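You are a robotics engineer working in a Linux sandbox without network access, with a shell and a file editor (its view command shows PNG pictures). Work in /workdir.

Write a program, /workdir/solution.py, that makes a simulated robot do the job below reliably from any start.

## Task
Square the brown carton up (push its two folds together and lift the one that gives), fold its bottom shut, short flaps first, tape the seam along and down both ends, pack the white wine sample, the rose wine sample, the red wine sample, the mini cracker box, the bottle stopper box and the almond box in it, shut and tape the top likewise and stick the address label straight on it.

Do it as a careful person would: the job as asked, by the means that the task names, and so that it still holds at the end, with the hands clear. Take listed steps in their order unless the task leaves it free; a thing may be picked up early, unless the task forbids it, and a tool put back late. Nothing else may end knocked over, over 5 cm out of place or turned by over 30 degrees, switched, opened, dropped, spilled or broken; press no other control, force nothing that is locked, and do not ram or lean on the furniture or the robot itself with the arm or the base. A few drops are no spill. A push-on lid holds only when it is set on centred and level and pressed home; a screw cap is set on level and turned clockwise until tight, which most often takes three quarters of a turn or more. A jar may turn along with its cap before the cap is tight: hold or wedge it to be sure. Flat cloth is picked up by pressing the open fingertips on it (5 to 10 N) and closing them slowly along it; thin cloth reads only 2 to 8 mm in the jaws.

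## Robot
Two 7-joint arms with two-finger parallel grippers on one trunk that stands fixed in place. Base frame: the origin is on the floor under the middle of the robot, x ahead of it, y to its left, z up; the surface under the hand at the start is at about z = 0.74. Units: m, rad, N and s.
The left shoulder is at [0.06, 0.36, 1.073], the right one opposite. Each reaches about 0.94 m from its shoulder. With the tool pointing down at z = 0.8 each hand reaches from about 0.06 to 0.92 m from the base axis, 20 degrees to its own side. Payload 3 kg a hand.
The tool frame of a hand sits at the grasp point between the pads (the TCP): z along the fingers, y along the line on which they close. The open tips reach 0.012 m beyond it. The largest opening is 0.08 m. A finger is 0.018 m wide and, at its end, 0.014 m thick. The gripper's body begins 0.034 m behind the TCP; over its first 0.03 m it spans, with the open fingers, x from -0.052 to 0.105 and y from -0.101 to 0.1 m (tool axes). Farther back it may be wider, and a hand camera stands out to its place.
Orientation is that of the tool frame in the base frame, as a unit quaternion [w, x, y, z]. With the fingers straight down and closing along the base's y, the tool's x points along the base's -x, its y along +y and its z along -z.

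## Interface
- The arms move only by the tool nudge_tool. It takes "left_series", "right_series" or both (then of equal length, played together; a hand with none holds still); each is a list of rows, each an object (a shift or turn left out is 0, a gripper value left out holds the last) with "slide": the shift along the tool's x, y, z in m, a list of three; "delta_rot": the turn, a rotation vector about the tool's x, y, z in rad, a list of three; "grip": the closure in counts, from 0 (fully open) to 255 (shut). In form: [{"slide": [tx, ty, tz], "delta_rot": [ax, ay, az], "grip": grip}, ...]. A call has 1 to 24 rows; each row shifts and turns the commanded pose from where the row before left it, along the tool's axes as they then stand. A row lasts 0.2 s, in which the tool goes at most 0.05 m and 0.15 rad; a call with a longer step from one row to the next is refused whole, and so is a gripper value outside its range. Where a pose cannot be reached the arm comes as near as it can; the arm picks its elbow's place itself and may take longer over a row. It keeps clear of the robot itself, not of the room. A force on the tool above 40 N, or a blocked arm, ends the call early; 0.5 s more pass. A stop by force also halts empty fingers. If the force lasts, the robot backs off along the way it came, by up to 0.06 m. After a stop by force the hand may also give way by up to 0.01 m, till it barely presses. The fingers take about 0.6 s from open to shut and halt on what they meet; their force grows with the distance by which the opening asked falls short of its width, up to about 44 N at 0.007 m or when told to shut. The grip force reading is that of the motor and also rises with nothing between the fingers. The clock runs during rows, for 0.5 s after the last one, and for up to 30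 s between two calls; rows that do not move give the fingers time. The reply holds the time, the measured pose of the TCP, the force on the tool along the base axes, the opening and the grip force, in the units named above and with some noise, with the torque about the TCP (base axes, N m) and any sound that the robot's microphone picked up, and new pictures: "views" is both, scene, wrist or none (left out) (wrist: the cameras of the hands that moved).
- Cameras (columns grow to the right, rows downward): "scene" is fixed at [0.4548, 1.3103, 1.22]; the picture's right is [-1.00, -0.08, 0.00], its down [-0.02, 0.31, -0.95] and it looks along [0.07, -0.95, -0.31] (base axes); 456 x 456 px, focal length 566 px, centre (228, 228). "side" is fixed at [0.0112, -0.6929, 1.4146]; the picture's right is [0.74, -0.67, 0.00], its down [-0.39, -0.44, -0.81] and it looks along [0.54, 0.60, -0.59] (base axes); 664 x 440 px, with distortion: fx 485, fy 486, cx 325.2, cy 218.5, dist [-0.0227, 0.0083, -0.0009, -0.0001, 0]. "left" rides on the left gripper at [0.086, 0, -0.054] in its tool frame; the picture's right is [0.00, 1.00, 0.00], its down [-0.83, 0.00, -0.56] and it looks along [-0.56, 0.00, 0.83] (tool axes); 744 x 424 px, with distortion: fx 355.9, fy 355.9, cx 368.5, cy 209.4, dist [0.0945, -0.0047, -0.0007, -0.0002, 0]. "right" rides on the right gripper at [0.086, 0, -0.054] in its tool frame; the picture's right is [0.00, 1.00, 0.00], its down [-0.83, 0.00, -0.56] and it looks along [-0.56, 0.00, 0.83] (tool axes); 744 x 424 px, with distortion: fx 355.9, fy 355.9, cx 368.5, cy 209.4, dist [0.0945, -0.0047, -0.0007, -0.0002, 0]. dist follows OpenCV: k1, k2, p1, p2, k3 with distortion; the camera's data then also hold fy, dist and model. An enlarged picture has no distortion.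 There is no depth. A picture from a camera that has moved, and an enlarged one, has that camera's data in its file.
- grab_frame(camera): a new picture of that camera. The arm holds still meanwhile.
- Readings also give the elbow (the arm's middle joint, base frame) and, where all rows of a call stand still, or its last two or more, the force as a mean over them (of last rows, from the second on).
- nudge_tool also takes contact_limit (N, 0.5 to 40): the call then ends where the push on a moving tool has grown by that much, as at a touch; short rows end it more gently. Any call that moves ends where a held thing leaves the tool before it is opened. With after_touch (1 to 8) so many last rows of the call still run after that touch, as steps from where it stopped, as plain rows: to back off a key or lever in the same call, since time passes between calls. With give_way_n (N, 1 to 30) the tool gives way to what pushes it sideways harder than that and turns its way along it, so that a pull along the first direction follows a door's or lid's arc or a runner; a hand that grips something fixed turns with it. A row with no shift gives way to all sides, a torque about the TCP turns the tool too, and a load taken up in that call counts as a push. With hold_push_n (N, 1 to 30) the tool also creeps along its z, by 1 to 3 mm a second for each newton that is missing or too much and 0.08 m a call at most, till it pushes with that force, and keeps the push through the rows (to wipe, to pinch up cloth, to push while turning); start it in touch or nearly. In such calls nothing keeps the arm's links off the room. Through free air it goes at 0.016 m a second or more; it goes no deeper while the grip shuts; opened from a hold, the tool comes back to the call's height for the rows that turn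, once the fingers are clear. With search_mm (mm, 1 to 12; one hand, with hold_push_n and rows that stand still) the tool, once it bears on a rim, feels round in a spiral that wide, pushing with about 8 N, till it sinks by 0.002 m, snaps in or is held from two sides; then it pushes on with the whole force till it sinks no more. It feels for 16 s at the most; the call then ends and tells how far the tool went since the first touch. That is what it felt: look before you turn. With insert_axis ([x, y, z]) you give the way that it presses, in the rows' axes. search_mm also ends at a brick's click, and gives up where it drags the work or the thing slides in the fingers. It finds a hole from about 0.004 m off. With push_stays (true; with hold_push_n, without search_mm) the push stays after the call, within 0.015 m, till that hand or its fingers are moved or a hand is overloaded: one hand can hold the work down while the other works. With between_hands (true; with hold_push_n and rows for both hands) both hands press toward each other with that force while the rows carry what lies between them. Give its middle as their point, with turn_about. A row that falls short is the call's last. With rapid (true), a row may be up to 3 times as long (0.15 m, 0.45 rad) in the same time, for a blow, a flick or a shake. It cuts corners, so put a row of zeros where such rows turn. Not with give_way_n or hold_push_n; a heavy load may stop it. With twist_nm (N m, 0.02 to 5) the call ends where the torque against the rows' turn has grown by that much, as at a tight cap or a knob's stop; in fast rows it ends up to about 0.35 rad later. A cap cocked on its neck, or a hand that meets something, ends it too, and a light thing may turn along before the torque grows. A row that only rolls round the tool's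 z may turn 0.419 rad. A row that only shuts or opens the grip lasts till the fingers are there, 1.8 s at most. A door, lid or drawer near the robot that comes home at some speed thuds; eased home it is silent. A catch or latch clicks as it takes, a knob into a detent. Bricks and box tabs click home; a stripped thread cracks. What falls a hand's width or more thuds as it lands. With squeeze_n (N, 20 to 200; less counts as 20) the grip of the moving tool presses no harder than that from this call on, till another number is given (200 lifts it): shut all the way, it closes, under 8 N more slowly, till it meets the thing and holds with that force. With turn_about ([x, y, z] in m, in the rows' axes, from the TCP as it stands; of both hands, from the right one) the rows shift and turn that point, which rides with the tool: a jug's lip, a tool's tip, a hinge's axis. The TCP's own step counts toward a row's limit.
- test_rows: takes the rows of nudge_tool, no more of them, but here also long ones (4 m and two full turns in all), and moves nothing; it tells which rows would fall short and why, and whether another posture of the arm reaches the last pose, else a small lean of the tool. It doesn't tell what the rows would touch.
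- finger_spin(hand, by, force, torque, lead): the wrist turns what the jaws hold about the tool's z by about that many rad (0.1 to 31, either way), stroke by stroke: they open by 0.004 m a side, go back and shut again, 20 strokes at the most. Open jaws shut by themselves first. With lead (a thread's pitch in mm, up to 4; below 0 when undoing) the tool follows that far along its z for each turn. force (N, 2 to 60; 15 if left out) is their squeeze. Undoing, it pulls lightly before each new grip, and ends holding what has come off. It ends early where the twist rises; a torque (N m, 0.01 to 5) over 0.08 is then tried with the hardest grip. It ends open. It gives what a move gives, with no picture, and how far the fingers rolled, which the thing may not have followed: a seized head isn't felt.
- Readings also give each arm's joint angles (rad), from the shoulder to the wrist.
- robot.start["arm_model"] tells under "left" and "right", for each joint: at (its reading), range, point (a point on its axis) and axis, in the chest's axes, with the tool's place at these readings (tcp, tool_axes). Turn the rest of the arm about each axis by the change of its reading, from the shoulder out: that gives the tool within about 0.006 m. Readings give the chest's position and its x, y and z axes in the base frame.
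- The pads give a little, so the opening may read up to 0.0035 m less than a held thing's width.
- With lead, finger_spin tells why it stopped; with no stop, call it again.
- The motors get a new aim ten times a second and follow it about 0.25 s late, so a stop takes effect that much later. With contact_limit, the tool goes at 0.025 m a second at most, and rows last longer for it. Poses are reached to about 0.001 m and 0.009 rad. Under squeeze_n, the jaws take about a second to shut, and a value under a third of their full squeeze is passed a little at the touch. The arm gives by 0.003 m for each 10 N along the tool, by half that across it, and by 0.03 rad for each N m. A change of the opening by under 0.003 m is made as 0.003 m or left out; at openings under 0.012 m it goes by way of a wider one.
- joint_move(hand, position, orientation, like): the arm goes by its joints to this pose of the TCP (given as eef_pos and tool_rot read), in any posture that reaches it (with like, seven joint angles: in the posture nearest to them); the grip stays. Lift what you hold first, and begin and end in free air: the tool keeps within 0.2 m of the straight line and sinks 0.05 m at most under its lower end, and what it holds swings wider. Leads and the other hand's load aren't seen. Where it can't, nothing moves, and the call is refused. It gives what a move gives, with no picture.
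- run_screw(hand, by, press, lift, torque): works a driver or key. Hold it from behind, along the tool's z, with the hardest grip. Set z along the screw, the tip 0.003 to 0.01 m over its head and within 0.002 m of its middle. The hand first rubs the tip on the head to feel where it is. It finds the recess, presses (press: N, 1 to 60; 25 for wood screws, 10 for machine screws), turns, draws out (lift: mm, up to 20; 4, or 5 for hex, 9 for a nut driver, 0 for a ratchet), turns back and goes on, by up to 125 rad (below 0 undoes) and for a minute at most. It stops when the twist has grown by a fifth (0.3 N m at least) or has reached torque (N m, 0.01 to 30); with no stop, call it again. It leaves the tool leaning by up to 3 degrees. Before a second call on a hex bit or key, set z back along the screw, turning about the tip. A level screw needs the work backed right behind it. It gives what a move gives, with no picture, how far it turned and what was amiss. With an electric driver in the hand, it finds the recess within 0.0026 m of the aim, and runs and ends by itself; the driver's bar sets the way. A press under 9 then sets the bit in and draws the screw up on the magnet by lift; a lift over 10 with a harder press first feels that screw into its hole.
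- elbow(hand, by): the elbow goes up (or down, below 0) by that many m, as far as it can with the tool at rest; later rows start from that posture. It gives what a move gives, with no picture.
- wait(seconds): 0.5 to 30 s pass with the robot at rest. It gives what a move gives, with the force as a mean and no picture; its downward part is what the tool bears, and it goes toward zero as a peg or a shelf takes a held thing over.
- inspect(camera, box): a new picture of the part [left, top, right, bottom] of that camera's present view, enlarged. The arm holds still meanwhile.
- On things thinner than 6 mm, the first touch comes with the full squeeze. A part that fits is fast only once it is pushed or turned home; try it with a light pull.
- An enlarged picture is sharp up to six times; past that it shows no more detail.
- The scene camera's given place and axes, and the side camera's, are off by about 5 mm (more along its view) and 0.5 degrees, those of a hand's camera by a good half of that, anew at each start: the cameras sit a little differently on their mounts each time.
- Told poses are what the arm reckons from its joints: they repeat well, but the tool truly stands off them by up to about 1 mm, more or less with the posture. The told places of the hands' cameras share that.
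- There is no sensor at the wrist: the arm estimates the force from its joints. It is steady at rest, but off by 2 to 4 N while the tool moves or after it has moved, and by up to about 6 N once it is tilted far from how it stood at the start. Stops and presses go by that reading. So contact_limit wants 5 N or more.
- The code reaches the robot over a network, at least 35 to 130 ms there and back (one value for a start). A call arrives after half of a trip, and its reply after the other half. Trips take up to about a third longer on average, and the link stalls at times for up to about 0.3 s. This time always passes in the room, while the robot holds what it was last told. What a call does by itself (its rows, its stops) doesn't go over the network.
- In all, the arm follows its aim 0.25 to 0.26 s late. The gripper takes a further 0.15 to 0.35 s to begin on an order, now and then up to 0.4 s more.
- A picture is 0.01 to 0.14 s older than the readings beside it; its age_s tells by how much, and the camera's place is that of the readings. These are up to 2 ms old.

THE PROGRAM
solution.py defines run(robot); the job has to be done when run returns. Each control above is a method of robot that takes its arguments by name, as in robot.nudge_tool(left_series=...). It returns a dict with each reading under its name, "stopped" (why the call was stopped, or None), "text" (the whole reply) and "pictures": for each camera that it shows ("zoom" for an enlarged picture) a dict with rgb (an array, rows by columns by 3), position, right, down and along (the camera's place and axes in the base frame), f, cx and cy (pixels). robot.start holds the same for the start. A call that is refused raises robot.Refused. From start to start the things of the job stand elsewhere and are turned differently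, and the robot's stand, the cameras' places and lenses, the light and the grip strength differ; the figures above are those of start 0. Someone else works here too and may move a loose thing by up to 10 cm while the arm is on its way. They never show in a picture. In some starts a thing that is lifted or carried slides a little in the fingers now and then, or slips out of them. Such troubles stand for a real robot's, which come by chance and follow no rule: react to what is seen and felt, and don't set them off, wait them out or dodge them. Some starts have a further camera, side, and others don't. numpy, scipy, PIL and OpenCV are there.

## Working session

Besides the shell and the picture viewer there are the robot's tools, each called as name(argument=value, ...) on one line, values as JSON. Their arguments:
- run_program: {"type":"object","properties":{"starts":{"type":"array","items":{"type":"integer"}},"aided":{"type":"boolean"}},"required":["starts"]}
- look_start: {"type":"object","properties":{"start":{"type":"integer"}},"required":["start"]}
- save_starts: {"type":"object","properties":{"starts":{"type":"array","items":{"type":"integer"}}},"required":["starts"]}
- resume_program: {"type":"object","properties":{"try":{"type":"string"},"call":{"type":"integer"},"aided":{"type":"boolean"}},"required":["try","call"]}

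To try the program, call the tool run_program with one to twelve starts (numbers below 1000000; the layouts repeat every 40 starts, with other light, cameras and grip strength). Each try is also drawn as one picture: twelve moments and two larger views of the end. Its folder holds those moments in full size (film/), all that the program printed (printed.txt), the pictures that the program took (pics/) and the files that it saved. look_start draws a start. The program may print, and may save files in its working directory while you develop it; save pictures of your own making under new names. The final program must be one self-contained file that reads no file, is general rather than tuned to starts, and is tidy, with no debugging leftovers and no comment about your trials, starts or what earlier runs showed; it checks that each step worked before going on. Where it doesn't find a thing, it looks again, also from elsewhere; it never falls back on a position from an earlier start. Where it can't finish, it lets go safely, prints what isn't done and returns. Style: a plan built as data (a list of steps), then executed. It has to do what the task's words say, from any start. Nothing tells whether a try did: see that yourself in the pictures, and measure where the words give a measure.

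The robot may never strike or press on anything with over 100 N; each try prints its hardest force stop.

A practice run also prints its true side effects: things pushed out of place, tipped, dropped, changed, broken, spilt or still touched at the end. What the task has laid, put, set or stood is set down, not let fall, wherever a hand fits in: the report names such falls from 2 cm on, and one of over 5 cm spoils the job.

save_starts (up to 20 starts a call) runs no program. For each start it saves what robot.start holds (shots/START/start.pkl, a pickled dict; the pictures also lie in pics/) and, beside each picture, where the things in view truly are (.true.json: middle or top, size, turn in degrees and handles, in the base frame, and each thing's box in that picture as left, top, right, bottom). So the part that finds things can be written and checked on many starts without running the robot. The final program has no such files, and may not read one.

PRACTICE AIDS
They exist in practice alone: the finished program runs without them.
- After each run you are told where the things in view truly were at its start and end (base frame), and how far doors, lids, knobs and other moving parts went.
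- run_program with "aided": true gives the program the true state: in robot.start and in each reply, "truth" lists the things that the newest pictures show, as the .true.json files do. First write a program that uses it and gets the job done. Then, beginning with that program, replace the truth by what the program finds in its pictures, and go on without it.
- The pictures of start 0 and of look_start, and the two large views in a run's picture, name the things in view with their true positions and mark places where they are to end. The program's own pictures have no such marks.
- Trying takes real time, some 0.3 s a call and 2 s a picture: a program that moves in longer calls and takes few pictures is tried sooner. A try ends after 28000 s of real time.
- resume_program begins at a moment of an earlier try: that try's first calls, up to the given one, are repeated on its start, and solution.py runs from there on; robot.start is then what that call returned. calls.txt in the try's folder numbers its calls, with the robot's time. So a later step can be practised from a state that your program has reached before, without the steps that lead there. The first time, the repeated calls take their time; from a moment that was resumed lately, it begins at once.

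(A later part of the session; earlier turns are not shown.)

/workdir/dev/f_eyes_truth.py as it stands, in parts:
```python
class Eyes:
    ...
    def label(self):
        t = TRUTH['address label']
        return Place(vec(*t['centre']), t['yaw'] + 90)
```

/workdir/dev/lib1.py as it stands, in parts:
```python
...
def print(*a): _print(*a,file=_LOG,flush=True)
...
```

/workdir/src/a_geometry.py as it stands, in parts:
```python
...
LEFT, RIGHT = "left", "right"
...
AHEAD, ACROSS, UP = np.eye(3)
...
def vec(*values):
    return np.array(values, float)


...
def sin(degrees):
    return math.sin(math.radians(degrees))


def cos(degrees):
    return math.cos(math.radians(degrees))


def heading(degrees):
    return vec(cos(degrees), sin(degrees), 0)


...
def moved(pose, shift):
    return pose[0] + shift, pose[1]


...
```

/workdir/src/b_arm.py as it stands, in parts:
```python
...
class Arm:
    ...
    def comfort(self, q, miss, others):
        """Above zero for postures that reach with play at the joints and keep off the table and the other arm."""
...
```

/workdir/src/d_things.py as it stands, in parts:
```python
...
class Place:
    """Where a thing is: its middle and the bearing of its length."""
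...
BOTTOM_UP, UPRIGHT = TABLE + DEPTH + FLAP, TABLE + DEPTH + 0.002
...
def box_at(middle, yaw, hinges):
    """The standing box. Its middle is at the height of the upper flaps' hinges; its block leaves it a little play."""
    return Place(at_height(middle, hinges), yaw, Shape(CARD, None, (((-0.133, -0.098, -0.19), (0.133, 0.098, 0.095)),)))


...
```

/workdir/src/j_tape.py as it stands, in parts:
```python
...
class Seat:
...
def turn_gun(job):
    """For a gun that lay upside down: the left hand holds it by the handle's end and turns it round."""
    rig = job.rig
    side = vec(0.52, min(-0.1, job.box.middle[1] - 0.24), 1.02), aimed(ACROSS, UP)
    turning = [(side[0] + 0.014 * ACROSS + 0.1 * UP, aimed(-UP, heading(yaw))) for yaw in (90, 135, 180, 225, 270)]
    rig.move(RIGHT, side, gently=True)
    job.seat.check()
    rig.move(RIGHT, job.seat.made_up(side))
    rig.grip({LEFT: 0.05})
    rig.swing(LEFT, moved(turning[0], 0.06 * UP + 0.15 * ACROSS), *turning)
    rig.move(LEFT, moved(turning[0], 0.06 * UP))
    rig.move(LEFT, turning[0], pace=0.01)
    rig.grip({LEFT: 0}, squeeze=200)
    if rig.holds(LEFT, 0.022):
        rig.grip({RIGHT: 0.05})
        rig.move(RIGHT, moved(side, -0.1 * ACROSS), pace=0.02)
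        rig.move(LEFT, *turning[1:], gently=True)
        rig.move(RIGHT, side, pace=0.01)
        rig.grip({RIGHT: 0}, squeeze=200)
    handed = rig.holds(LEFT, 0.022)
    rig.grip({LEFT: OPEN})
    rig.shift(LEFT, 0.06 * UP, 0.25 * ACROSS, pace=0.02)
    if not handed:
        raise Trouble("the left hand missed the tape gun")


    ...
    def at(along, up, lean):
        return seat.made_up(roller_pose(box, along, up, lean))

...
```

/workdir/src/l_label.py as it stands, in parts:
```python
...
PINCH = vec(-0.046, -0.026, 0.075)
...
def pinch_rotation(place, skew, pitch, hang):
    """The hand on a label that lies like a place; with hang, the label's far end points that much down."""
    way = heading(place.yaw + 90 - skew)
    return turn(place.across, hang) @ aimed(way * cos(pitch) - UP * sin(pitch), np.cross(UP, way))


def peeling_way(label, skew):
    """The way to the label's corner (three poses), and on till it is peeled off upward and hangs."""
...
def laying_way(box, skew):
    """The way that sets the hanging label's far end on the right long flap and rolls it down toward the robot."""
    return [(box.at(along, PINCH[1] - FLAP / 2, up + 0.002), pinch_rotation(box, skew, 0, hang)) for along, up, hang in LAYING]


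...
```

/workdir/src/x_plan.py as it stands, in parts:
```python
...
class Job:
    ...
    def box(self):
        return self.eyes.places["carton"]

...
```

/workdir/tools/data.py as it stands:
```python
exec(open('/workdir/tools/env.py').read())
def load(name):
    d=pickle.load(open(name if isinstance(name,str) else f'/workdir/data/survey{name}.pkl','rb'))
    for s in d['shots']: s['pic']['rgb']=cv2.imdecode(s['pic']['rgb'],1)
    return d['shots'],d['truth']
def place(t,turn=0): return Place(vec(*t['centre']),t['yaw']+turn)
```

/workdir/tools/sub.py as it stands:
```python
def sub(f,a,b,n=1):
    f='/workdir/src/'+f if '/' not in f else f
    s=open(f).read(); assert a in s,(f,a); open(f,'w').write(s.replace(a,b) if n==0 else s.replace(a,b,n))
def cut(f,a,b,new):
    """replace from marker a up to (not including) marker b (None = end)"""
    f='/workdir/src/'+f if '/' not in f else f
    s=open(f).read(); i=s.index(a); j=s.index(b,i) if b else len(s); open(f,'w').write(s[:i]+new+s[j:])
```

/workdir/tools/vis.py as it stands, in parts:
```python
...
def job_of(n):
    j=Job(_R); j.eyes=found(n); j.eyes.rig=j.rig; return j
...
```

```bash
cd /workdir && cat src/l_label.py src/m_layout.py src/x_plan.py src/y_run.py src/z_dev.py; cat tools/build.py
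```

```text
# ---------------------------------------------------------------- the label
# The right hand pinches the label's overhanging end at its right corner.

PINCH = vec(-0.046, -0.026, 0.075)
LAYING = [(0.057, 0.16, 80), (0.045, 0.108, 80), (0.04, 0.097, 78), (0.012, 0.08, 70), (-0.016, 0.05, 65), (-0.031, 0.025, 60)]


def pinch_rotation(place, skew, pitch, hang):
    """The hand on a label that lies like a place; with hang, the label's far end points that much down."""
    way = heading(place.yaw + 90 - skew)
    return turn(place.across, hang) @ aimed(way * cos(pitch) - UP * sin(pitch), np.cross(UP, way))


def peeling_way(label, skew):
    """The way to the label's corner (three poses), and on till it is peeled off upward and hangs."""
    def peeled(length, hang, pitch):
        return label.at(*PINCH + length * vec(1 - cos(hang), 0, sin(hang))), pinch_rotation(label, skew, pitch, hang)

    pinch = peeled(0, 0, 25)
    aside = moved(pinch, -0.045 * heading(label.yaw + 90 - skew))
    return [moved(aside, 0.15 * UP), aside, pinch, peeled(0.015, 25, 20), peeled(0.034, 40, 5),
            peeled(0.06, 55, 0), peeled(0.115, 65, 0), moved(peeled(0.1, 90, 0), 0.09 * UP)]


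def peeling_skew(rig, label):
    return max((0, 20, -15), key=lambda skew: min(rig.comfort(RIGHT, peeling_way(label, skew)), 0.2))


def laying_way(box, skew):
    """The way that sets the hanging label's far end on the right long flap and rolls it down toward the robot."""
    return [(box.at(along, PINCH[1] - FLAP / 2, up + 0.002), pinch_rotation(box, skew, 0, hang)) for along, up, hang in LAYING]


def laying_stage(box):
    way = laying_way(box, 0)
    return Stage([(RIGHT, 0.02, [way[0], way[-1], moved(way[-1], -0.03 * box.across)])])


def labelling_stage(job):
    label = job.eyes.places["label"]
    return Stage([(RIGHT, 0.03, peeling_way(label, peeling_skew(job.rig, label))), *laying_stage(job.box).ways])


def peel_label(job):
    rig, eyes = job.rig, job.eyes
    rig.grip({RIGHT: 0.027})
    rig.swing(RIGHT, (eyes.places["label"].at(up=0.28) - 0.06 * AHEAD, aimed(-UP, -AHEAD)))
    label = eyes.locate("label", eyes.view(RIGHT))
    skew = peeling_skew(rig, label)
    above, aside, pinch, *peeling, hanging = way = peeling_way(label, skew)
    rig.swing(RIGHT, *way, *laying_way(job.box, skew)[::5])
    rig.move(RIGHT, aside)
    rig.move(RIGHT, pinch, pace=0.01)
    rig.grip({RIGHT: 0.012})
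    rig.move(RIGHT, *peeling[:2], pace=0.004)
    rig.grip({RIGHT: 0}, squeeze=200)
    rig.move(RIGHT, *peeling[2:], pace=0.006)
    rig.move(RIGHT, hanging, gently=True, pace=0.02)


def lay_label(job):
    rig, eyes = job.rig, job.eyes
    eyes.box([LEFT], SHUT)
    box = job.box
    way = laying_way(box, peeling_skew(rig, eyes.places["label"]))
    rig.move(RIGHT, way[0], gently=True, pace=0.02)
    eyes.view(LEFT); eyes.view(RIGHT); rig.move(LEFT, watch_pose(LEFT, Place(box.at(0.05, -0.04), box.yaw + 50))); eyes.view(LEFT)  # dev
    rig.move(RIGHT, way[1], gently=True, pace=0.02)
    rig.move(RIGHT, *way[2:], pace=0.004)
    rig.grip({RIGHT: 0.02})
    rig.shift(RIGHT, -0.03 * box.across, pace=0.004)
    rig.shift(RIGHT, -0.04 * box.across + 0.2 * UP)


def press_label(job):
    """Dabs the whole label down with the fingertips."""
    rig, eyes = job.rig, job.eyes
    eyes.box(HANDS, SHUT)
    box = job.box

    def dab(along, up):
        return box.at(along, -FLAP / 2, TIP + up), aimed(-UP, -box.along)

    rig.swing(RIGHT, dab(0.046, 0.18), dab(0.046, 0), dab(-0.046, 0))
    for opening in (0.008, 0.042):
        rig.grip({RIGHT: opening})
        rig.move(RIGHT, dab(0.046, 0.03))
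        rig.move(RIGHT, *(dab(along, up) for along in np.linspace(0.046, -0.046, 5)
                          for up in (0.016, 0.008, 0.004, 0.002, 0, 0, 0.016)), pressing=True)
    rig.rise(RIGHT, FREE)
    eyes.view(RIGHT); label_report(box)  # dev


# ---------------------------------------------------------------- making room

def boxing_stage(spot):
    """All that is done to the standing box."""
    boxes = [box_at(spot.middle, spot.yaw, hinges) for hinges in (BOTTOM_UP, UPRIGHT)]
    stages = [*map(taping_stage, boxes), *map(folding_stage, boxes), turning_stage(boxes[0]), laying_stage(boxes[1])]
    return Stage([way for stage in stages for way in stage.ways], [load for stage in stages for load in stage.loads])


def on_table(job, place, margin):
    return covered(place_balls(place)[:, :3], job.eyes.places["table"], -margin).all()


def best_place(job, places, stage_at, cost):
    """The place for a stage that best weighs the arms' comfort against what is in the way and a further cost."""
    balls = stage_at(Place(TABLE * UP, 0, places[0].shape)).balls()
    costs = [job.crowding(carried(balls, (at_height(place.middle, 0), place.axes))) + cost(place) for place in places]
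    best, least = None, 3.0
    for index in np.argsort(costs):
        needed = 0.25 - (least - costs[index]) / 2
        if needed > 0.24:
            break
        comfort = stage_at(places[index]).comfort(job.rig, max(needed, 0.03))
        if comfort > max(needed, 0.03):
            best, least = places[index], costs[index] + 2 * max(0, 0.25 - comfort)
    log('    best', best and (best.middle[:2], best.yaw), '%.2f' % least)  # dev
    if not best:
        raise Trouble("there is no room to work in")
    return best


def choose_places(job):
    """Chooses where the box will stand and where the flat carton is squared up."""
    blank, gun = job.eyes.places["carton"], job.eyes.places[GUN]
    fetching = gun_stage(gun).balls()
    spots = [box_at(p, p[2], BOTTOM_UP) for p in grid(np.arange(0.47, 0.62, 0.02), np.arange(-0.1, 0.27, 0.02), range(-15, 16, 5))]
    job.spot = best_place(job, [spot for spot in spots if on_table(job, spot, 0.005)], boxing_stage,
                          lambda spot: abs(spot.middle[0] - 0.53) + 0.3 * abs(spot.middle[1] - 0.11) + 0.002 * abs(spot.yaw)
                          + 0.3 * (room(fetching, [spot]) < 0))
    flats = [Place(at_height(p, TABLE), p[2], blank.shape)
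             for p in grid(np.arange(0.5, 0.67, 0.02), np.arange(-0.1, 0.17, 0.02), range(-110, -59, 10))]
    job.flat = best_place(job, [flat for flat in flats if on_table(job, flat, 0.01)], squaring_stage,
                          lambda flat: 0.2 * np.linalg.norm(flat.middle - blank.middle) + 0.5 * abs(flat.middle[0] - 0.58)
                          + 0.3 * abs(flat.middle[1] - 0.02) + 0.001 * abs(flat.yaw + 90))


def busy_room(*stages):
    """Balls for the room that some stages take near the table."""
    balls = np.vstack([stage.balls() for stage in stages])
    return balls[balls[:, 2] - balls[:, 3] < TABLE + 0.12]


def packable(job, place, others, holds=PACKING_HOLDS):
    return any(hold.suits(job.rig, place, others) for hold in holds)


def item_parking(job, name, hold, busy):
    """The nearest place that is out of the way and good for packing from; the right hand just passes an item on."""
    now, others = job.eyes.places[name], job.eyes.others(name)
    box = [box_at(job.spot.middle, job.spot.yaw, UPRIGHT)] * (hold.hand == LEFT)
    places = [Place(at_height(p, TABLE), p[2], now.shape)
              for p in grid(np.arange(0.34, 0.85, 0.025), np.arange(-0.2, 0.75, 0.025), range(0, 360, 45))
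              if max(math.hypot(p[0] - 0.06, p[1] - 0.36 * SIDE[hand]) for hand in (LEFT, hold.hand)) < 0.78]
    places.sort(key=lambda place: np.linalg.norm(place.middle - now.middle) + 0.0005 * abs(wrap(place.yaw - now.yaw)))
    return next((place for gap in (0.035, 0.015) for place in places
                 if on_table(job, place, 0.025) and room(place_balls(place), others) > gap
                 and (hold.hand == RIGHT or room(busy, [place]) > 0.015)
                 and packable(job, place, others + box, PACKING_HOLDS[:2]) and hold.suits(job.rig, place, others)), None)


def gun_suits(job, gun, *more):
    """Whether the right hand can take the gun up from a place, among the things on the table and some more."""
    stage, others = gun_stage(gun), [*job.eyes.others(GUN), *more]
    return room(stage.balls(), others) > 0.001 and GUN_HOLD.suits(job.rig, gun, others) and stage.comfort(job.rig) > 0.1


def gun_parking(job, busy, hold=GUN_HOLD):
    """The gun's own place, or the nearest to it that is out of the way."""
    home, shape = job.gun_home, job.eyes.places[GUN].shape
    places = [Place(at_height(p, TABLE), p[2], shape)
              for p in grid(np.arange(0.38, 0.87, 0.02), np.arange(-0.7, -0.05, 0.02), range(-105, 106, 15))]
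    places.sort(key=lambda place: np.linalg.norm(place.middle - home.middle) + 0.002 * abs(place.yaw))
    choices = [(Place(home.middle, home.yaw, shape), 0.002)] + [(place, 0.012) for place in places]
    return next((place for place, gap in choices
                 if covered(place.outer(grid((-0.04, 0.15), (-0.06, 0.06), 0)), job.eyes.places["table"], -gap).all()
                 and room(place_balls(place), job.eyes.others(GUN)) > gap and room(busy, [place]) > gap
                 and room(gun_stage(place).balls(), job.eyes.others(GUN)) > gap / 2
                 and gun_suits(job, place, job.spot) and hold.suits(job.rig, place, job.eyes.others(GUN))), None)


def move_thing(job, name, busy):
    """Sets a thing down where it is out of the way and easy to take. Tells whether that could be done."""
    def parking(hold):
        level = replace(hold, roll=0)
        return gun_parking(job, busy, level) if name == GUN else item_parking(job, name, level, busy)

    holds = MOVING_HOLDS
    if name == GUN:
        holds = sorted((hold for hold in holds if not hold.offset), key=lambda hold: hold.hand == LEFT)
    hold = first_hold(job, name, holds)
    if not (hold and parking(hold) and (hold := take(job, name, holds))):
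        return False
    carry(job, parking(hold) or job.eyes.places[name])
    return True


def clear_items(job, busy, names):
    """Moves those of some items that are in the way, or hard to take for packing, and any that hem them in."""
    places, box = job.eyes.places, box_at(job.spot.middle, job.spot.yaw, UPRIGHT)
    for _ in range(12):
        awkward = [name for name in names
                   if room(busy, [places[name]]) < 0.006 or not packable(job, places[name], job.eyes.others(name) + [box])]
        log('    awkward', awkward)  # dev
        if not awkward:
            return
        beside = [item.name for item in ITEMS if item.name in places and item.name not in awkward
                  and room(place_balls(places[item.name]), [places[name] for name in awkward]) < 0.03]
        if not any(move_thing(job, name, busy) for name in awkward + beside):
            break
    raise Trouble(f"the {awkward[0]} cannot be got at")


def make_room(job):
    """Moves the gun and the items out of the way of the work, and to where they can be taken later."""
    choose_places(job)
    dragging = Stage([], list(map(place_balls, drag_way(job.eyes.places["carton"], job.flat, job.crowding))))
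    busy = busy_room(dragging, squaring_stage(job.flat), boxing_stage(job.spot))
    clear_items(job, busy, [item.name for item in ITEMS])
    if room(busy, [job.eyes.places[GUN]]) < 0.002 or not gun_suits(job, job.eyes.places[GUN], job.spot):
        place = gun_parking(job, busy)
        if not place:
            raise Trouble("there is no room for the tape gun")
        take_gun(job)
        lay_gun(job, place)


# ---------------------------------------------------------------- the plan

class Job:
    """The robot and what is known of the work so far."""

    def __init__(self, robot):
        self.rig = Rig(robot)
        self.eyes = Eyes(self.rig)
        self.flat = self.spot = self.tube = self.gun_home = self.seat = self.held = None
        self.on_end = False

    @property
    def box(self):
        return self.eyes.places["carton"]

    def crowding(self, balls):
        """What it costs to take up some room: little for an item in the way, more for the gun, most for what must stay."""
        weights = {"leaflet": 3, "label": 3, GUN: 0.3, "table": 0, "carton": 0}
        return sum(weight * (gap < 0.008) * (1 + 10 * (0.008 - gap)) for name, place in self.eyes.places.items()
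                   if (weight := weights.get(name, 0.015)) for gap in [room(balls, [place])])

    def look_at_blank(self):
        return self.eyes.locate("carton", *self.eyes.watch(Place(self.box.middle, 0), *HANDS))


def look_round(job):
    missing = job.eyes.learn(job.eyes.survey())
    for name, place in job.eyes.places.items(): compare(name, place, 0.003)  # dev
    for name in missing:
        job.eyes.locate(name)
    job.gun_home = job.eyes.places[GUN]


def clear_hands(job):
    """Takes the hands off the work, puts back what they hold, and rests them."""
    rig = job.rig
    if job.held and not rig.holds(job.held[1].hand, job.eyes.places[job.held[0]].shape.width):
        job.held = None
    with suppress(Trouble):
        rig.follow({hand: [moved(rig.pose(hand), -0.03 * rig.pose(hand)[1][:, 2])] for hand in HANDS}, pace=0.01)
    for hand in sorted(HANDS, key=lambda hand: -rig.pose(hand)[0][2]):
        with suppress(Trouble):
            rig.rise(hand, 1.2 if job.held and job.held[0] == GUN else FREE + 0.03)
    if job.held:
        name = job.held[0]
        (lay_gun if job.held[1] is GUN_HOLD else carry)(job, job.eyes.places[name])
    rig.rest(*HANDS)


@dataclass(frozen=True)
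class Step:
    """A step of the plan. Each looks at the state of the work first and checks its result, so it can be tried again."""
    name: str
    action: object
    arguments: tuple = ()
    attempts: int = 4


PLAN = [
    Step("look round", look_round),
    Step("make room", make_room),
    Step("square the carton up", square_up),
    Step("stand the carton bottom up", stand_up),
    Step("fold the bottom shut", fold_flaps),
    Step("tape the bottom", tape_seam),
    Step("turn the box over", turn_over, attempts=2),
    *(Step(f"pack the {item.name}", pack, (item,)) for item in ITEMS),
    Step("fold the top shut", fold_flaps),
    Step("tape the top", tape_seam),
    Step("peel the label off", peel_label),
    Step("lay the label on", lay_label, attempts=2),
    Step("press the label down", press_label, attempts=2),
    Step("take the hands clear", clear_hands),
]


def carry_out(job, step):
    """Tells whether a step worked within its attempts."""
    mishaps = Trouble, job.rig.robot.Refused
    for _ in range(step.attempts):
        try:
            if job.held:
                clear_hands(job)
            step.action(job, *step.arguments)
            return True
        except mishaps as mishap:
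            print(f"{step.name}: {mishap}")
            trouble(job)  # dev
            with suppress(*mishaps):
                clear_hands(job)
    return False


def run(robot):
    job = Job(robot)
    for number, step in enumerate(PLAN):
        if not carry_out(job, step):
            print("Not done: " + "; ".join(step.name for step in PLAN[number:]))
            return
    print("The parcel is packed, taped and labelled.")

import sys, pickle, base64, traceback, time
np.set_printoptions(precision=4, suppress=True, linewidth=200)
_LOG = open('log.txt', 'w'); TRUTH = {}; ROBOT = None
def log(*a): print(*a, file=_LOG, flush=True)
def note(r):
    tr = r.get('truth'); new = {}
    if tr:
        for t in (tr['things'] if isinstance(tr, dict) else tr): new[t['name']] = t
    TRUTH.update(new); return new
def peek(cam, show=True):
    new = note(ROBOT.grab_frame(camera=cam)); c = new.get('brown carton', {})
    if show: log('   PEEK', cam, c.get('centre'), c.get('yaw'), c.get('tilt'), ' '.join('%s=%.0f' % (''.join(w[0] for w in n.split()[2:]), t['now']) for n, t in sorted(new.items()) if 'now' in t and abs(t['now']) > 0.6 and 'left wall' not in n and 'back wall' not in n))
def zoom(cam, P, half):
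    c = CAMS[cam] if cam in CAMS else ROBOT.grab_frame(camera=cam)['pictures'][cam]
    if cam in ('scene', 'side'): CAMS[cam] = c
    d = np.asarray(P) - c['position']; z = d @ c['along']
    u = c['cx'] + c['f'] * (d @ c['right']) / z; v = c['cy'] + c['f'] * (d @ c['down']) / z; h = half * c['f'] / z
    H, W = c['rgb'].shape[:2]
    note(ROBOT.inspect(camera=cam, box=[int(max(0, u - h * W / H)), int(max(0, v - h)), int(min(W, u + h * W / H)), int(min(H, v + h))]))
CAMS = {}
_call = Rig.call
def _logged(self, control, **a):
    aim = dict(self.aim); s = _call(self, control, **a); r = self.reading
    heard = [x for x in r['text'].split('\n') if 'heard' in x]
    for h in HANDS:
        if h + '_series' in a or a.get('hand') == h or np.linalg.norm(self.force(h)) > 7:
            p, R = self.pose(h); e = apart((p, R), aim[h])[1]; F = self.force(h); jm = control == 'joint_move' and a['hand'] == h
            loud = jm or s or heard or np.linalg.norm(F) > 7 or e > 0.025 or np.linalg.norm(p - aim[h][0]) > 0.004
            log('%s%.1f' % (' ' if loud else '.', r['clock']), h[0], np.round(p, 3), *(('jm', np.round(self.joints(h), 2)) if jm else ('e', np.round((p - aim[h][0]) * 1000).astype(int), '%.2f' % e, 'F', np.round(F).astype(int), 'w%.3f' % self.width(h), np.round(self.joints(h), 2) if e > 0.05 else '')), (s or '')[:70].replace('stopped in ', ''), *[x[:60] for x in heard])
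    return s
Rig.call = _logged
_N = [0]; STEP = ['']
def keep(eyes, hand, r):
    new = note(r); pic = dict(r['pictures'][hand]); pic['rgb'] = cv2.imencode('.png', pic['rgb'])[1]; _N[0] += 1
    pickle.dump(dict(hand=hand, tag=STEP[0], pic=pic, truth=dict(TRUTH), cams=_pack(eyes.cameras), places=_pack(eyes.places), reading={k: v for k, v in eyes.rig.reading.items() if k.startswith(('left', 'right', 'clock'))}), open('view%03d_%s_%s.pkl' % (_N[0], STEP[0], hand[0]), 'wb'))
def compare(name, place, least=0):
    try:
        per = 180; extra = ''
        if name == 'box':
            end = 'bottom' if place.middle[2] > 0.88 else 'top'
            P = [vec(*TRUTH['brown carton %s %s flap' % (s, end)]['pivot']) for s in ('front', 'back')]
            t = Place((P[0] + P[1]) / 2, bearing(TRUTH['brown carton front %s flap' % end]['axis']))
            extra = ' '.join('%s%.0f' % (s[0], TRUTH['brown carton %s %s flap' % (s, end)]['now']) for s in ('left', 'right', 'front', 'back')) + ' w%.0f z%.3f' % (TRUTH['brown carton right wall']['now'], t.middle[2])
        else:
            q = TRUTH[{'carton': 'brown carton', 'tube': 'brown carton', GUN: 'red tape gun', 'label': 'address label', 'leaflet': 'carton leaflet'}.get(name, name)]
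            t = Place(vec(*q['centre']), q['yaw']); extra = 'tilt %d' % q['tilt'] if q['tilt'] else ''
            if name == 'carton': t.middle = t.at(0.085); per = 360
            if name == 'tube': a = TRUTH['brown carton right wall']['now']; t.middle = t.at(0.17 * cos(a)); extra = 'angle %.0f' % a
            if name == 'leaflet': t.middle = t.at(0, -0.092)
            if name in ('label', 'leaflet'): t.yaw += 90
        d = (place.middle - t.middle)[:2]
        if np.linalg.norm(d) >= least: log('    CMP', name, np.round(place.middle[:2], 3), '%.0f' % place.yaw, 'err', np.round(d * 1000).astype(int), '%.1f' % wrap(place.yaw - t.yaw, per), extra)
    except KeyError: pass
def packed(item):
    box = JOB.box; out = []
    for i in ITEMS[:ITEMS.index(item) + 1]:
        if t := TRUTH.get(i.name): c = box.inner(vec(*t['centre'])); out.append('%s %d,%d,%d y%d t%d' % (i.name[:3], c[0] * 1000, c[1] * 1000, t['centre'][2] * 1000 - 740, wrap(t['yaw'] - box.yaw - 90, 180), t['tilt']))
    log('    IN', ' | '.join(out))
def true_seat(p, R):
    t = TRUTH.get('red tape gun')
    return np.round((R.T @ (vec(*t['centre']) - p) - IN_HAND @ (vec(0, 0, .029) - GRIP)) * 1000) if t else ''
def tape_pictures(box):
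    if ZOOMS:
        zoom('scene', box.at(0, 0, -0.02), 0.17)
        if 'side' in CAMS: zoom('side', box.at(-0.04, 0, -0.01), 0.11)
def label_report(box):
    if t := TRUTH.get('address label'): log('    LABEL', np.round(box.inner(vec(*t['centre'])) * 1000), 'yaw %.1f tilt %s' % (wrap(t['yaw'] + 90 - box.yaw, 180), t['tilt']))
ZOOMS = True; _T = [0]
def trouble(job):
    log('TROUBLE %s @%s' % (str(sys.exc_info()[1])[:110], ' '.join(f.name + ':%d' % f.lineno for f in traceback.extract_tb(sys.exc_info()[2])[1:])))
    _T[0] += 1; _save(job, 't%d' % _T[0])
    if _T[0] > 5: raise KeyboardInterrupt
def _pack(o):
    if isinstance(o, Place): return {'__place': (o.middle, o.yaw, next(((n, i) for n, L in SHAPES.items() for i, s in enumerate(L) if s is o.shape), o.shape and 'box'))}
    if isinstance(o, Camera): return {'__cam': (o.error, o.table)}
    if isinstance(o, Seat): return {'__seat': (o.first, o.change)}
    if isinstance(o, tuple) and len(o) == 2 and isinstance(o[1], Hold): return {'__held': (o[0], vars(o[1]))}
    if isinstance(o, dict): return {k: _pack(v) for k, v in o.items()}
    return o
def _unpack(o):
    if not isinstance(o, dict): return o
    if '__cam' in o: return Camera(*o['__cam'])
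    if '__held' in o: h = Hold(**o['__held'][1]); return o['__held'][0], GUN_HOLD if h == GUN_HOLD else h
    if '__seat' in o: s = Seat.__new__(Seat); s.eyes = JOB.eyes; s.first, s.change = o['__seat']; return s
    if '__place' in o:
        m, y, s = o['__place']; return box_at(m, y, m[2]) if s == 'box' else Place(m, y, s and SHAPES[s[0]][s[1]])
    return {k: _unpack(v) for k, v in o.items()}
def _save(job, name):
    pickle.dump({'job': _pack({k: v for k, v in vars(job).items() if k not in ('rig', 'eyes')}), 'eyes': _pack({k: v for k, v in vars(job.eyes).items() if k != 'rig'}), 'aim': job.rig.aim, 'truth': TRUTH, 'clock': ROBOT.wait(seconds=0.5)['clock']}, open('state_%s.pkl' % name, 'wb'))
NAMES = 'look room square stand fold tape flip pack0 pack1 pack2 pack3 pack4 pack5 fold2 tape2 peel lay press clear'.split()
def run(robot):
    global ROBOT, JOB
    ROBOT = robot; note(robot.start); JOB = job = Job(robot); first = 0; assert len(NAMES) == len(PLAN)
    CAMS.update({k: v for k, v in robot.start.get('pictures', {}).items() if k in ('scene', 'side')})
    if STATE:
        st = pickle.loads(base64.b64decode(STATE)); first = NAMES.index(FIRST)
        vars(job).update(_unpack(st['job'])); vars(job.eyes).update(_unpack(st['eyes'])); job.rig.aim = {h: st['aim'][h] if apart(st['aim'][h], job.rig.pose(h))[0] < 0.012 else job.rig.pose(h) for h in HANDS}; TRUTH.update(st['truth'])
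        job.gun_home = job.gun_home or job.eyes.places.get(GUN)
        with suppress(Exception): CAMS['side'] = ROBOT.grab_frame(camera='side')['pictures']['side']
    try:
        if EXP:
            job.rig.aim = {h: job.rig.pose(h) for h in HANDS}
            if not exp(job): return
        if STATE and AFTER_TROUBLE: clear_hands(job)
        for name, step in list(zip(NAMES, PLAN))[first:]:
            _save(job, name); STEP[0] = name
            if name == LAST: break
            log('==', name, '%.0f' % job.rig.reading['clock'], time.strftime('%H:%M'))
            if not carry_out(job, step): log('GAVE UP'); break
        else: _save(job, 'end'); log('DONE')
    except KeyboardInterrupt: log('TOO MANY')
    except Exception: log('CRASH', traceback.format_exc()[-700:])
"""build.py [RUN[_startN] STATE [FIRST]] [-l LAST] [-x exp.py]: dev solution.py; prints try and call for resume"""
import sys,glob,base64,pickle,re
a=sys.argv[1:]; last=None
if '-l' in a: i=a.index('-l'); last=a[i+1]; del a[i:i+2]
exp=''
if '-x' in a: i=a.index('-x'); exp=open(a[i+1]).read(); del a[i:i+2]
src=''.join(open(f).read() for f in sorted(glob.glob('/workdir/src/[a-z]_*.py')) if not f.endswith('y_run.py'))
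state=first=None
if a:
    r,_,s=a[0].partition('_')
    d=glob.glob('/workdir/runs/%03d_start%s'%(int(r),s or '*'))[0]; raw=open(glob.glob(f'{d}/**/state_{a[1]}.pkl',recursive=True)[0],'rb').read()
    state=base64.b64encode(raw).decode(); first=a[2] if len(a)>2 else a[1]; clock=pickle.loads(raw)['clock']
    c=[l.split() for l in open(d+'/calls.txt') if re.match(r'\d+ ',l)]
    c=min((x for x in c if x[3]=='wait'),key=lambda x:abs(float(x[1])-clock)); print('try',d.split('/')[-1],'call',c[0],'(dt %.2f)'%(float(c[1])-clock))
open('/workdir/solution.py','w').write(src+exp+f'AFTER_TROUBLE={bool(a and re.match(r"t[0-9]",a[1]))}\nEXP={bool(exp)}\nSTATE={state!r}\nFIRST={first!r}\nLAST={last!r}\n')
compile(open('/workdir/solution.py').read(),'s','exec')
```

```bash
cd /workdir && cat tools/vis.py tools/sub.py; cat /tmp/all.sh; cat /tmp/p3.py; ls tools dev runs | head -150
```

```text
exec(open('/workdir/tools/data.py').read())
import time
LOG=[]
def log(*a): LOG.append(a)
def views_of(shots,cams):
    out=[]
    for s in shots:
        v=View(cams[s['hand']],s['pic']); r=s['reading']; h=s['hand']
        def pose(h):
            w,x,y,z=r[h+'_tool_rot']; return np.array(r[h+'_eef_pos']),Rotation.from_quat([x,y,z,w]).as_matrix()
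        o=OTHER[h]; arm=ARM[o].balls(np.array(r[o+'_joint angles'])[None])[0,:7]
        v.hide(np.vstack([carried(finger_balls(r[h+'_grip_width']),pose(h)),hand_balls(r[o+'_grip_width'],pose(o)),np.insert(arm,3,.07,1)])); out.append(v)
    return out
def draw(v,guesses,reach=None,k=1):
    im=cv2.resize((v.picture['rgb']*(.6+.4*v.clear[...,None])).astype(np.uint8),None,fx=k,fy=k,interpolation=cv2.INTER_CUBIC)
    for g in guesses:
        F=g.faces(g.values); e,p,o=v.outline(F)
        for q in v.pixels(v.position+p): cv2.circle(im,np.int32((q+.5)*k).tolist(),1,(0,255,255),-1)
        if reach:
            e,r,s=v.borders(F,g.paint,reach)
            for q,w in zip(v.pixels(v.position+r@v.axes.T),s):
                if w>.3: cv2.circle(im,np.int32((q+.5)*k).tolist(),1,(255,0,255),-1)
    return im
def sheet(ims,cols,w=None):
    if w: ims=[cv2.resize(i,(w,w*i.shape[0]//i.shape[1]),interpolation=cv2.INTER_AREA) for i in ims]
    H=max(i.shape[0] for i in ims); W=max(i.shape[1] for i in ims); ims=[np.pad(i,((0,H-i.shape[0]),(0,W-i.shape[1]),(0,0))) for i in ims]
    while len(ims)%cols: ims.append(ims[0]*0)
    cv2.imwrite('/workdir/view/a.png',np.vstack([np.hstack(ims[i:i+cols]) for i in range(0,len(ims),cols)])[...,::-1])
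def true_places(truth):
    T={}
    for n,t in truth.items():
        if 'yaw' not in t or 'centre' not in t: continue
        p=Place(at_height(t['centre'],TABLE),t['yaw'])
        if n=='brown carton': T['carton']=Place(p.at(.085),p.yaw)
        elif n=='red tape gun': T['tape gun']=p
        elif n=='address label': T['label']=Place(p.middle,p.yaw+90)
        elif n=='carton leaflet': T['leaflet']=Place(p.at(0,-.092),p.yaw+90)
        elif n in SHAPES: T[n]=p
    for n,p in T.items(): p.shape=SHAPES[n][0]
    return T
def found(n):
    P,C=pickle.load(open(f'/workdir/data/found{n}.pkl','rb')); e=Eyes(None)
    e.places={k:Place(m,y,SHAPES[k][0]) for k,(m,y) in P.items()}; e.cameras={h:Camera(*c) for h,c in C.items()}; return e
def plot(places,title='',extra=(),balls=None,k=260):
    im=np.full((int(1.0*k),int(1.6*k),3),255,np.uint8); f=lambda p:np.int32(np.c_[(0.8-p[:,1])*k,(1.2-p[:,0])*k])
    for x in (0.3,0.6,0.9): cv2.polylines(im,[f(np.array([[x,-1],[x,1]]))],False,(225,225,225))
    for y in (-.6,-.3,0,.3,.6): cv2.polylines(im,[f(np.array([[0,y],[2,y]]))],False,(225,225,225))
    for n,p in list(places.items())+list(extra):
        for b in p.shape.blocks: cv2.polylines(im,[f(p.outer(block_faces(*b)[0]))],True,{'carton':(200,100,0),'tape gun':(255,0,0),'label':(0,0,0),'table':(120,120,120),'leaflet':(150,150,150)}.get(n,(0,150,0)),1,cv2.LINE_AA)
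        if n=='carton': cv2.polylines(im,[f(np.array([p.at(.2,-.13),p.at(.2,.13)]))],False,(0,0,255),2)
    cv2.putText(im,str(title),(3,14),0,0.5,(0,0,0)); return im
class _R: start=start(0)
def job_of(n):
    j=Job(_R); j.eyes=found(n); j.eyes.rig=j.rig; return j
def _unp(o):
    if not isinstance(o, dict): return o
    if '__cam' in o: return Camera(*o['__cam'])
    if '__place' in o:
        m, y, s = o['__place']; return box_at(m, y, m[2]) if s == 'box' else Place(m, y, s and SHAPES[s[0]][s[1]])
    return {k: _unp(v) for k, v in o.items()}
def dump(run,n):
    """(view, shot, eyes) of a dumped view"""
    import glob
    s=pickle.load(open(glob.glob(f'/workdir/runs/{run}*/view{n:03d}_*.pkl')[0],'rb')); s['pic']['rgb']=cv2.imdecode(s['pic']['rgb'],1)
    e=Eyes(None); e.cameras=_unp(s['cams']); e.places=_unp(s['places']); r=s['reading']
    s['pose']={h:(np.array(r[h+'_eef_pos']),Rotation.from_quat(np.roll(r[h+'_tool_rot'],-1)).as_matrix()) for h in HANDS}
    return views_of([s],e.cameras)[0],s,e
def sub(f,a,b,n=1):
    f='/workdir/src/'+f if '/' not in f else f
    s=open(f).read(); assert a in s,(f,a); open(f,'w').write(s.replace(a,b) if n==0 else s.replace(a,b,n))
def cut(f,a,b,new):
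    """replace from marker a up to (not including) marker b (None = end)"""
    f='/workdir/src/'+f if '/' not in f else f
    s=open(f).read(); i=s.index(a); j=s.index(b,i) if b else len(s); open(f,'w').write(s[:i]+new+s[j:])
export OMP_NUM_THREADS=1 OPENBLAS_NUM_THREADS=1; python3 $1 "range(15)" > /tmp/o1 2>&1 & python3 $1 "range(15,30)" > /tmp/o2 2>&1; wait; cat /tmp/o1 /tmp/o2
exec(open('/workdir/tools/vis.py').read())
def take(job,name,holds,then=None):
    h=first_hold(job,name,holds); job.held=h and (name,h); return h
def carry(job,place):
    name,h=job.held; out.append(name[:3]+('' if h.pitch==h.roll==0 else '/%d/%d'%(h.pitch,h.roll))+'R'*(h.hand==RIGHT)); job.eyes.places[name]=place
def take_gun(job):
    if not gun_suits(job,job.eyes.places[GUN]): out.append('UNSUITED'); move_thing(job, GUN, busy_room(taping_stage(job.spot)))
def lay_gun(job,p):
    if not p: out.append('NOPARK'); return
    if np.linalg.norm(p.middle-job.eyes.places[GUN].middle)>0: out.append('GUN %.2f %.2f %.0f'%(*p.middle[:2],p.yaw)+' home'*int(np.linalg.norm(p.middle-job.gun_home.middle)==0))
    job.eyes.places[GUN]=p
for n in eval(sys.argv[1]):
    j=job_of(n); t0=time.time(); LOG.clear(); out=[]; P=j.eyes.places; j.gun_home=P[GUN]
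    try:
        make_room(j); out[:0]=['%.2f %.2f %.0f'%(*l[1][0],l[1][1]) for l in LOG if 'best' in l[0]]
        cv2.imwrite(f'/tmp/lay{n}.png',plot(P,n,[('carton',j.flat),('box',j.spot)],k=230))
        P['carton']=j.spot; out.append('|'); take_gun(j); lay_gun(j,gun_parking(j,busy_room(boxing_stage(j.spot))))
        P['carton']=box_at(j.spot.middle,j.spot.yaw,UPRIGHT)
        for i in ITEMS:
            if not first_hold(j,i.name,PACKING_HOLDS): out.append('NOHOLD')
            del P[i.name]
        out.append('|'); take_gun(j); lay_gun(j,gun_parking(j,busy_room(labelling_stage(j))))
        s=labelling_stage(j); out.append('lab %d c%.2f r%.3f'%(peeling_skew(j.rig,P['label']),s.comfort(j.rig,-9),room(s.balls(),j.eyes.others('label','carton'))))
    except Trouble as t: out.append(t)
    print(n,'%.0fs'%(time.time()-t0),*out,flush=True)
dev:
common.py
e1.py
e10.py
e11.py
e12.py
e13.py
e14.py
e15.py
e16.py
e17.py
e18.py
e19.py
e2.py
e20.py
e3.py
e4.py
e5.py
e6.py
e7.py
e8.py
e9.py
f_eyes_truth.py
lib0.py
lib1.py
src_ctx6
src_ctx7
x1.py
x_card.py
x_crack.py
x_drop.py
x_slip.py
x_survey.py
x_tilt.py
x_wrist.py

runs:
003_start0
004_start0
005_start0
006_start0
007_start0
008_start0
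009_start0
010_start7
011_start7
012_start7
013_start7
014_start7
015_start7
016_start7
017_start7
018_start7
019_start7
020_start7
021_start7
022_start7
023_start7
024_start7
025_start7
026_start7
027_start7
028_start7
029_start7
030_start7
031_start7
032_start7
033_start7
034_start7
035_start7
036_start7
037_start7
038_start7
039_start7
040_start7
041_start7
042_start7
043_start7
044_start8
045_start7
046_start7
047_start3
048_start3
049_start15
049_start23
050_start7
051_start40
051_start43
051_start55
051_start56
051_start58
051_start59
051_start62
051_start63
052_start62
053_start43
054_start43
055_start43
056_start43
057_start43
058_start43
059_start43
060_start80
060_start81
061_start82
061_start83
061_start84
061_start85
061_start86
061_start87
061_start88
061_start89
061_start90
061_start91
061_start92
061_start93
062_start100
062_start101
062_start102
062_start103
062_start104
062_start105
062_start94
062_start95
062_start96
062_start97
062_start98
062_start99
063_start106
063_start107
063_start108
063_start109
064_start47
064_start62
064_start68
065_start68
066_start68
067_start68
068_start47

tools:
all.sh
build.py
data.py
env.py
k1.py
kin.py
last.sh
lay.py
ortho.py
```

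```bash
cd /workdir && cat > /tmp/l1.py <<'E'
exec(open('/workdir/tools/vis.py').read())
def pw(label,skew,mode):
    w=peeling_way(label,skew)
    if mode==1:
        w[-1]=(w[-1][0]-0.05*AHEAD+0.02*UP, pinch_rotation(Place(label.middle,label.yaw/2),skew,0,90))
    return w
for n in eval(sys.argv[1]):
    j=job_of(n); L=j.eyes.places['label']
    s='%d %.2f %.2f %.0f '%(n,*L.middle[:2],L.yaw)
    if j.rig.comfort(RIGHT,pw(L,0,0))>0.2: print(s); continue
    for mode in (0,1):
        s+=' | '+' '.join('%.2f'%j.rig.comfort(RIGHT,pw(L,k,mode)) for k in (-15,0,20,35,50))
    print(s,flush=True)
if 0 in eval(sys.argv[1]):
  for p in ((.53,.11,0),(.47,.2,10),(.6,0,-10),(.55,-.1,0),(.53,.26,15)):
    b=box_at(vec(*p),p[2],UPRIGHT); print(p,' '.join('%.2f'%j.rig.comfort(RIGHT,laying_way(b,k)) for k in (-15,0,20,35,50)))
E
sh /tmp/all.sh /tmp/l1.py
```

```text
0 0.43 -0.46 27 
1 0.58 -0.61 3 
2 0.51 -0.45 -8 
3 0.65 -0.34 5 
4 0.77 -0.51 -9  | -3.32 -1.18 -0.31 0.21 0.45 | -3.32 0.17 0.45 0.45 0.45
5 0.76 -0.42 -5 
6 0.53 -0.54 -37 
7 0.54 -0.58 0 
8 0.54 -0.38 28 
9 0.76 -0.32 8  | -2.44 -0.26 0.45 0.45 0.45 | -2.77 0.42 0.45 0.45 0.45
10 0.45 -0.37 -11 
11 0.66 -0.50 1 
12 0.60 -0.55 36  | -8.55 -4.30 -1.76 0.45 0.45 | -8.55 -4.16 0.45 0.45 0.45
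13 0.51 -0.57 -24 
14 0.72 -0.25 13 
(0.53, 0.11, 0) 0.45 0.45 0.45 0.45 0.45
(0.47, 0.2, 10) 0.45 0.45 0.45 0.45 0.45
(0.6, 0, -10) 0.45 0.45 0.45 0.45 0.45
(0.55, -0.1, 0) 0.45 0.45 0.45 0.45 0.45
(0.53, 0.26, 15) 0.45 0.45 0.45 0.45 0.45
15 0.73 -0.42 8  | -2.88 -1.05 0.30 0.45 0.45 | -2.88 0.29 0.45 0.45 0.45
16 0.55 -0.45 2 
17 0.67 -0.42 5 
18 0.66 -0.57 -18 
19 0.61 -0.43 -24 
20 0.51 -0.61 -0 
21 0.68 -0.41 -0 
22 0.66 -0.34 12 
23 0.56 -0.43 29 
24 0.57 -0.25 -6 
25 0.58 -0.61 -7 
26 0.73 -0.45 27  | -11.55 -8.62 -6.80 -4.85 -2.26 | -11.55 -7.31 -2.81 0.45 0.45
27 0.51 -0.54 -14 
28 0.65 -0.50 2 
29 0.75 -0.30 -14 
```

```bash
cd /workdir && cat > /tmp/e.py <<'E'
exec(open('tools/sub.py').read())
sub('j_tape.py','side = vec(0.52, min(-0.1, job.box.middle[1] - 0.24), 1.02)','side = vec(0.47, min(-0.1, job.box.middle[1] - 0.24), 1.0)')
sub('j_tape.py','for yaw in (90, 135, 180, 225, 270)]','for yaw in (90, 45, 0, -45, -90)]')
cut('l_label.py','def peeling_way','def laying_way','''def peeling_way(label, skew):
    """The way to the label's corner (three poses), and on till it is peeled off upward and hangs."""
    corner = PINCH - 0.00015 * abs(skew) * AHEAD

    def peeled(length, hang, pitch):
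        return label.at(*corner + length * vec(1 - cos(hang), 0, sin(hang))), pinch_rotation(label, skew, pitch, hang)

    pinch = peeled(0, 0, 25)
    aside = moved(pinch, -0.045 * heading(label.yaw + 90 - skew))
    top = Place(peeled(0.1, 90, 0)[0] + 0.1 * UP - np.clip(label.middle[0] - 0.55, 0, 0.05) * AHEAD, label.yaw / 2)
    return [moved(aside, 0.15 * UP), aside, pinch, peeled(0.015, 25, 20), peeled(0.034, 40, 5),
            peeled(0.06, 55, 0), peeled(0.115, 65, 0), (top.middle, pinch_rotation(top, skew, 0, 90))]


def peeling_skew(rig, label):
    return max((0, 20, -15, 35), key=lambda skew: min(rig.comfort(RIGHT, peeling_way(label, skew)), 0.2))


''')
E
python3 /tmp/e.py; sh /tmp/all.sh /tmp/p3.py | cut -c1-200; python3 tools/build.py
```

```text
0 6s 0.53 0.16 0 0.56 0.08 -100 whi ros | | lab 0 c0.45 r0.033
1 9s 0.53 0.10 0 0.58 -0.02 -100 whi ros red | | lab 0 c0.45 r0.050
2 8s 0.55 0.10 0 0.56 0.04 -100 bot/-15/0 alm/0/-15 | | lab 0 c0.45 r0.042
3 6s 0.53 0.12 5 0.56 0.12 -90 red | | lab 0 c0.45 r0.042
4 4s 0.55 0.10 0 0.60 -0.02 -80 alm | | lab 20 c0.45 r0.050
5 12s 0.57 0.16 0 0.58 0.10 -80 red/-15/-15 | | lab 0 c0.45 r0.050
6 9s 0.53 0.08 0 0.56 0.04 -90 whi ros | | lab 0 c0.45 r0.033
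7 6s 0.53 0.10 0 0.58 -0.04 -100 ros/15/-15 bot | | lab 0 c0.45 r0.050
8 6s 0.53 0.10 0 0.52 0.14 -90 whi | | lab 0 c0.45 r0.045
9 10s 0.53 0.10 0 0.52 0.14 -90 whi ros/-15/0 bot | | lab 0 c0.42 r0.042
10 5s 0.53 0.10 0 0.62 0.10 -70 | | lab 0 c0.45 r0.026
11 7s 0.53 0.10 0 0.58 0.02 -100 whi bot | | lab 0 c0.45 r0.046
12 10s 0.53 0.06 0 0.58 -0.02 -90 whi ros bot alm | | lab 20 c0.45 r0.047
13 9s 0.53 0.06 -10 0.58 0.02 -90 ros bot/0/-15 alm | | lab 0 c0.45 r0.050
14 6s 0.55 0.22 0 0.58 0.04 -80 GUN 0.58 -0.36 0 | GUN 0.72 -0.03 -7 home | lab 0 c0.45 r0.050
15 6s 0.57 0.16 0 0.62 0.06 -90 whi ros min | | lab 0 c0.29 r0.050
16 7s 0.53 0.10 0 0.58 0.04 -70 min/-15/0 bot | | lab 0 c0.45 r0.027
17 5s 0.55 0.10 0 0.58 0.06 -90 min | | lab 0 c0.45 r0.047
18 9s 0.55 0.06 -5 0.58 -0.02 -90 whi ros red alm | | lab 0 c0.45 r0.050
19 5s 0.53 0.10 0 0.60 0.10 -80 ros | | lab 0 c0.45 r0.026
20 6s 0.57 0.02 0 0.58 -0.06 -90 red/-15/0 min bot | | lab 0 c0.45 r0.050
21 7s 0.61 0.10 -5 0.64 0.08 -80 whi ros | | lab 0 c0.45 r0.050
22 6s 0.53 0.12 0 0.50 0.14 -80 whi ros alm | | lab 0 c0.45 r0.042
23 6s 0.53 0.10 0 0.50 0.06 -90 whi | | lab 0 c0.45 r0.042
24 4s 0.53 0.18 -5 0.58 0.12 -70 GUN 0.78 -0.14 0 | GUN 0.64 -0.04 12 home | lab 0 c0.45 r0.043
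25 23s 0.59 0.10 0 0.60 0.00 -90 whi redR red ros | | lab 0 c0.45 r0.050
26 8s 0.57 0.16 0 0.60 0.04 -80 red/0/-15 bot | | lab 35 c0.45 r0.050
27 21s 0.57 0.02 -5 0.58 0.02 -100 ros red/-45/-15 | | lab 0 c0.45 r0.028
28 6s 0.53 0.12 0 0.62 0.00 -90 ros min bot | | lab 0 c0.45 r0.050
29 8s 0.55 0.20 0 0.60 0.02 -80 whi GUN 0.60 -0.38 0 | GUN 0.79 -0.05 -1 home | lab 0 c0.45 r0.050
```

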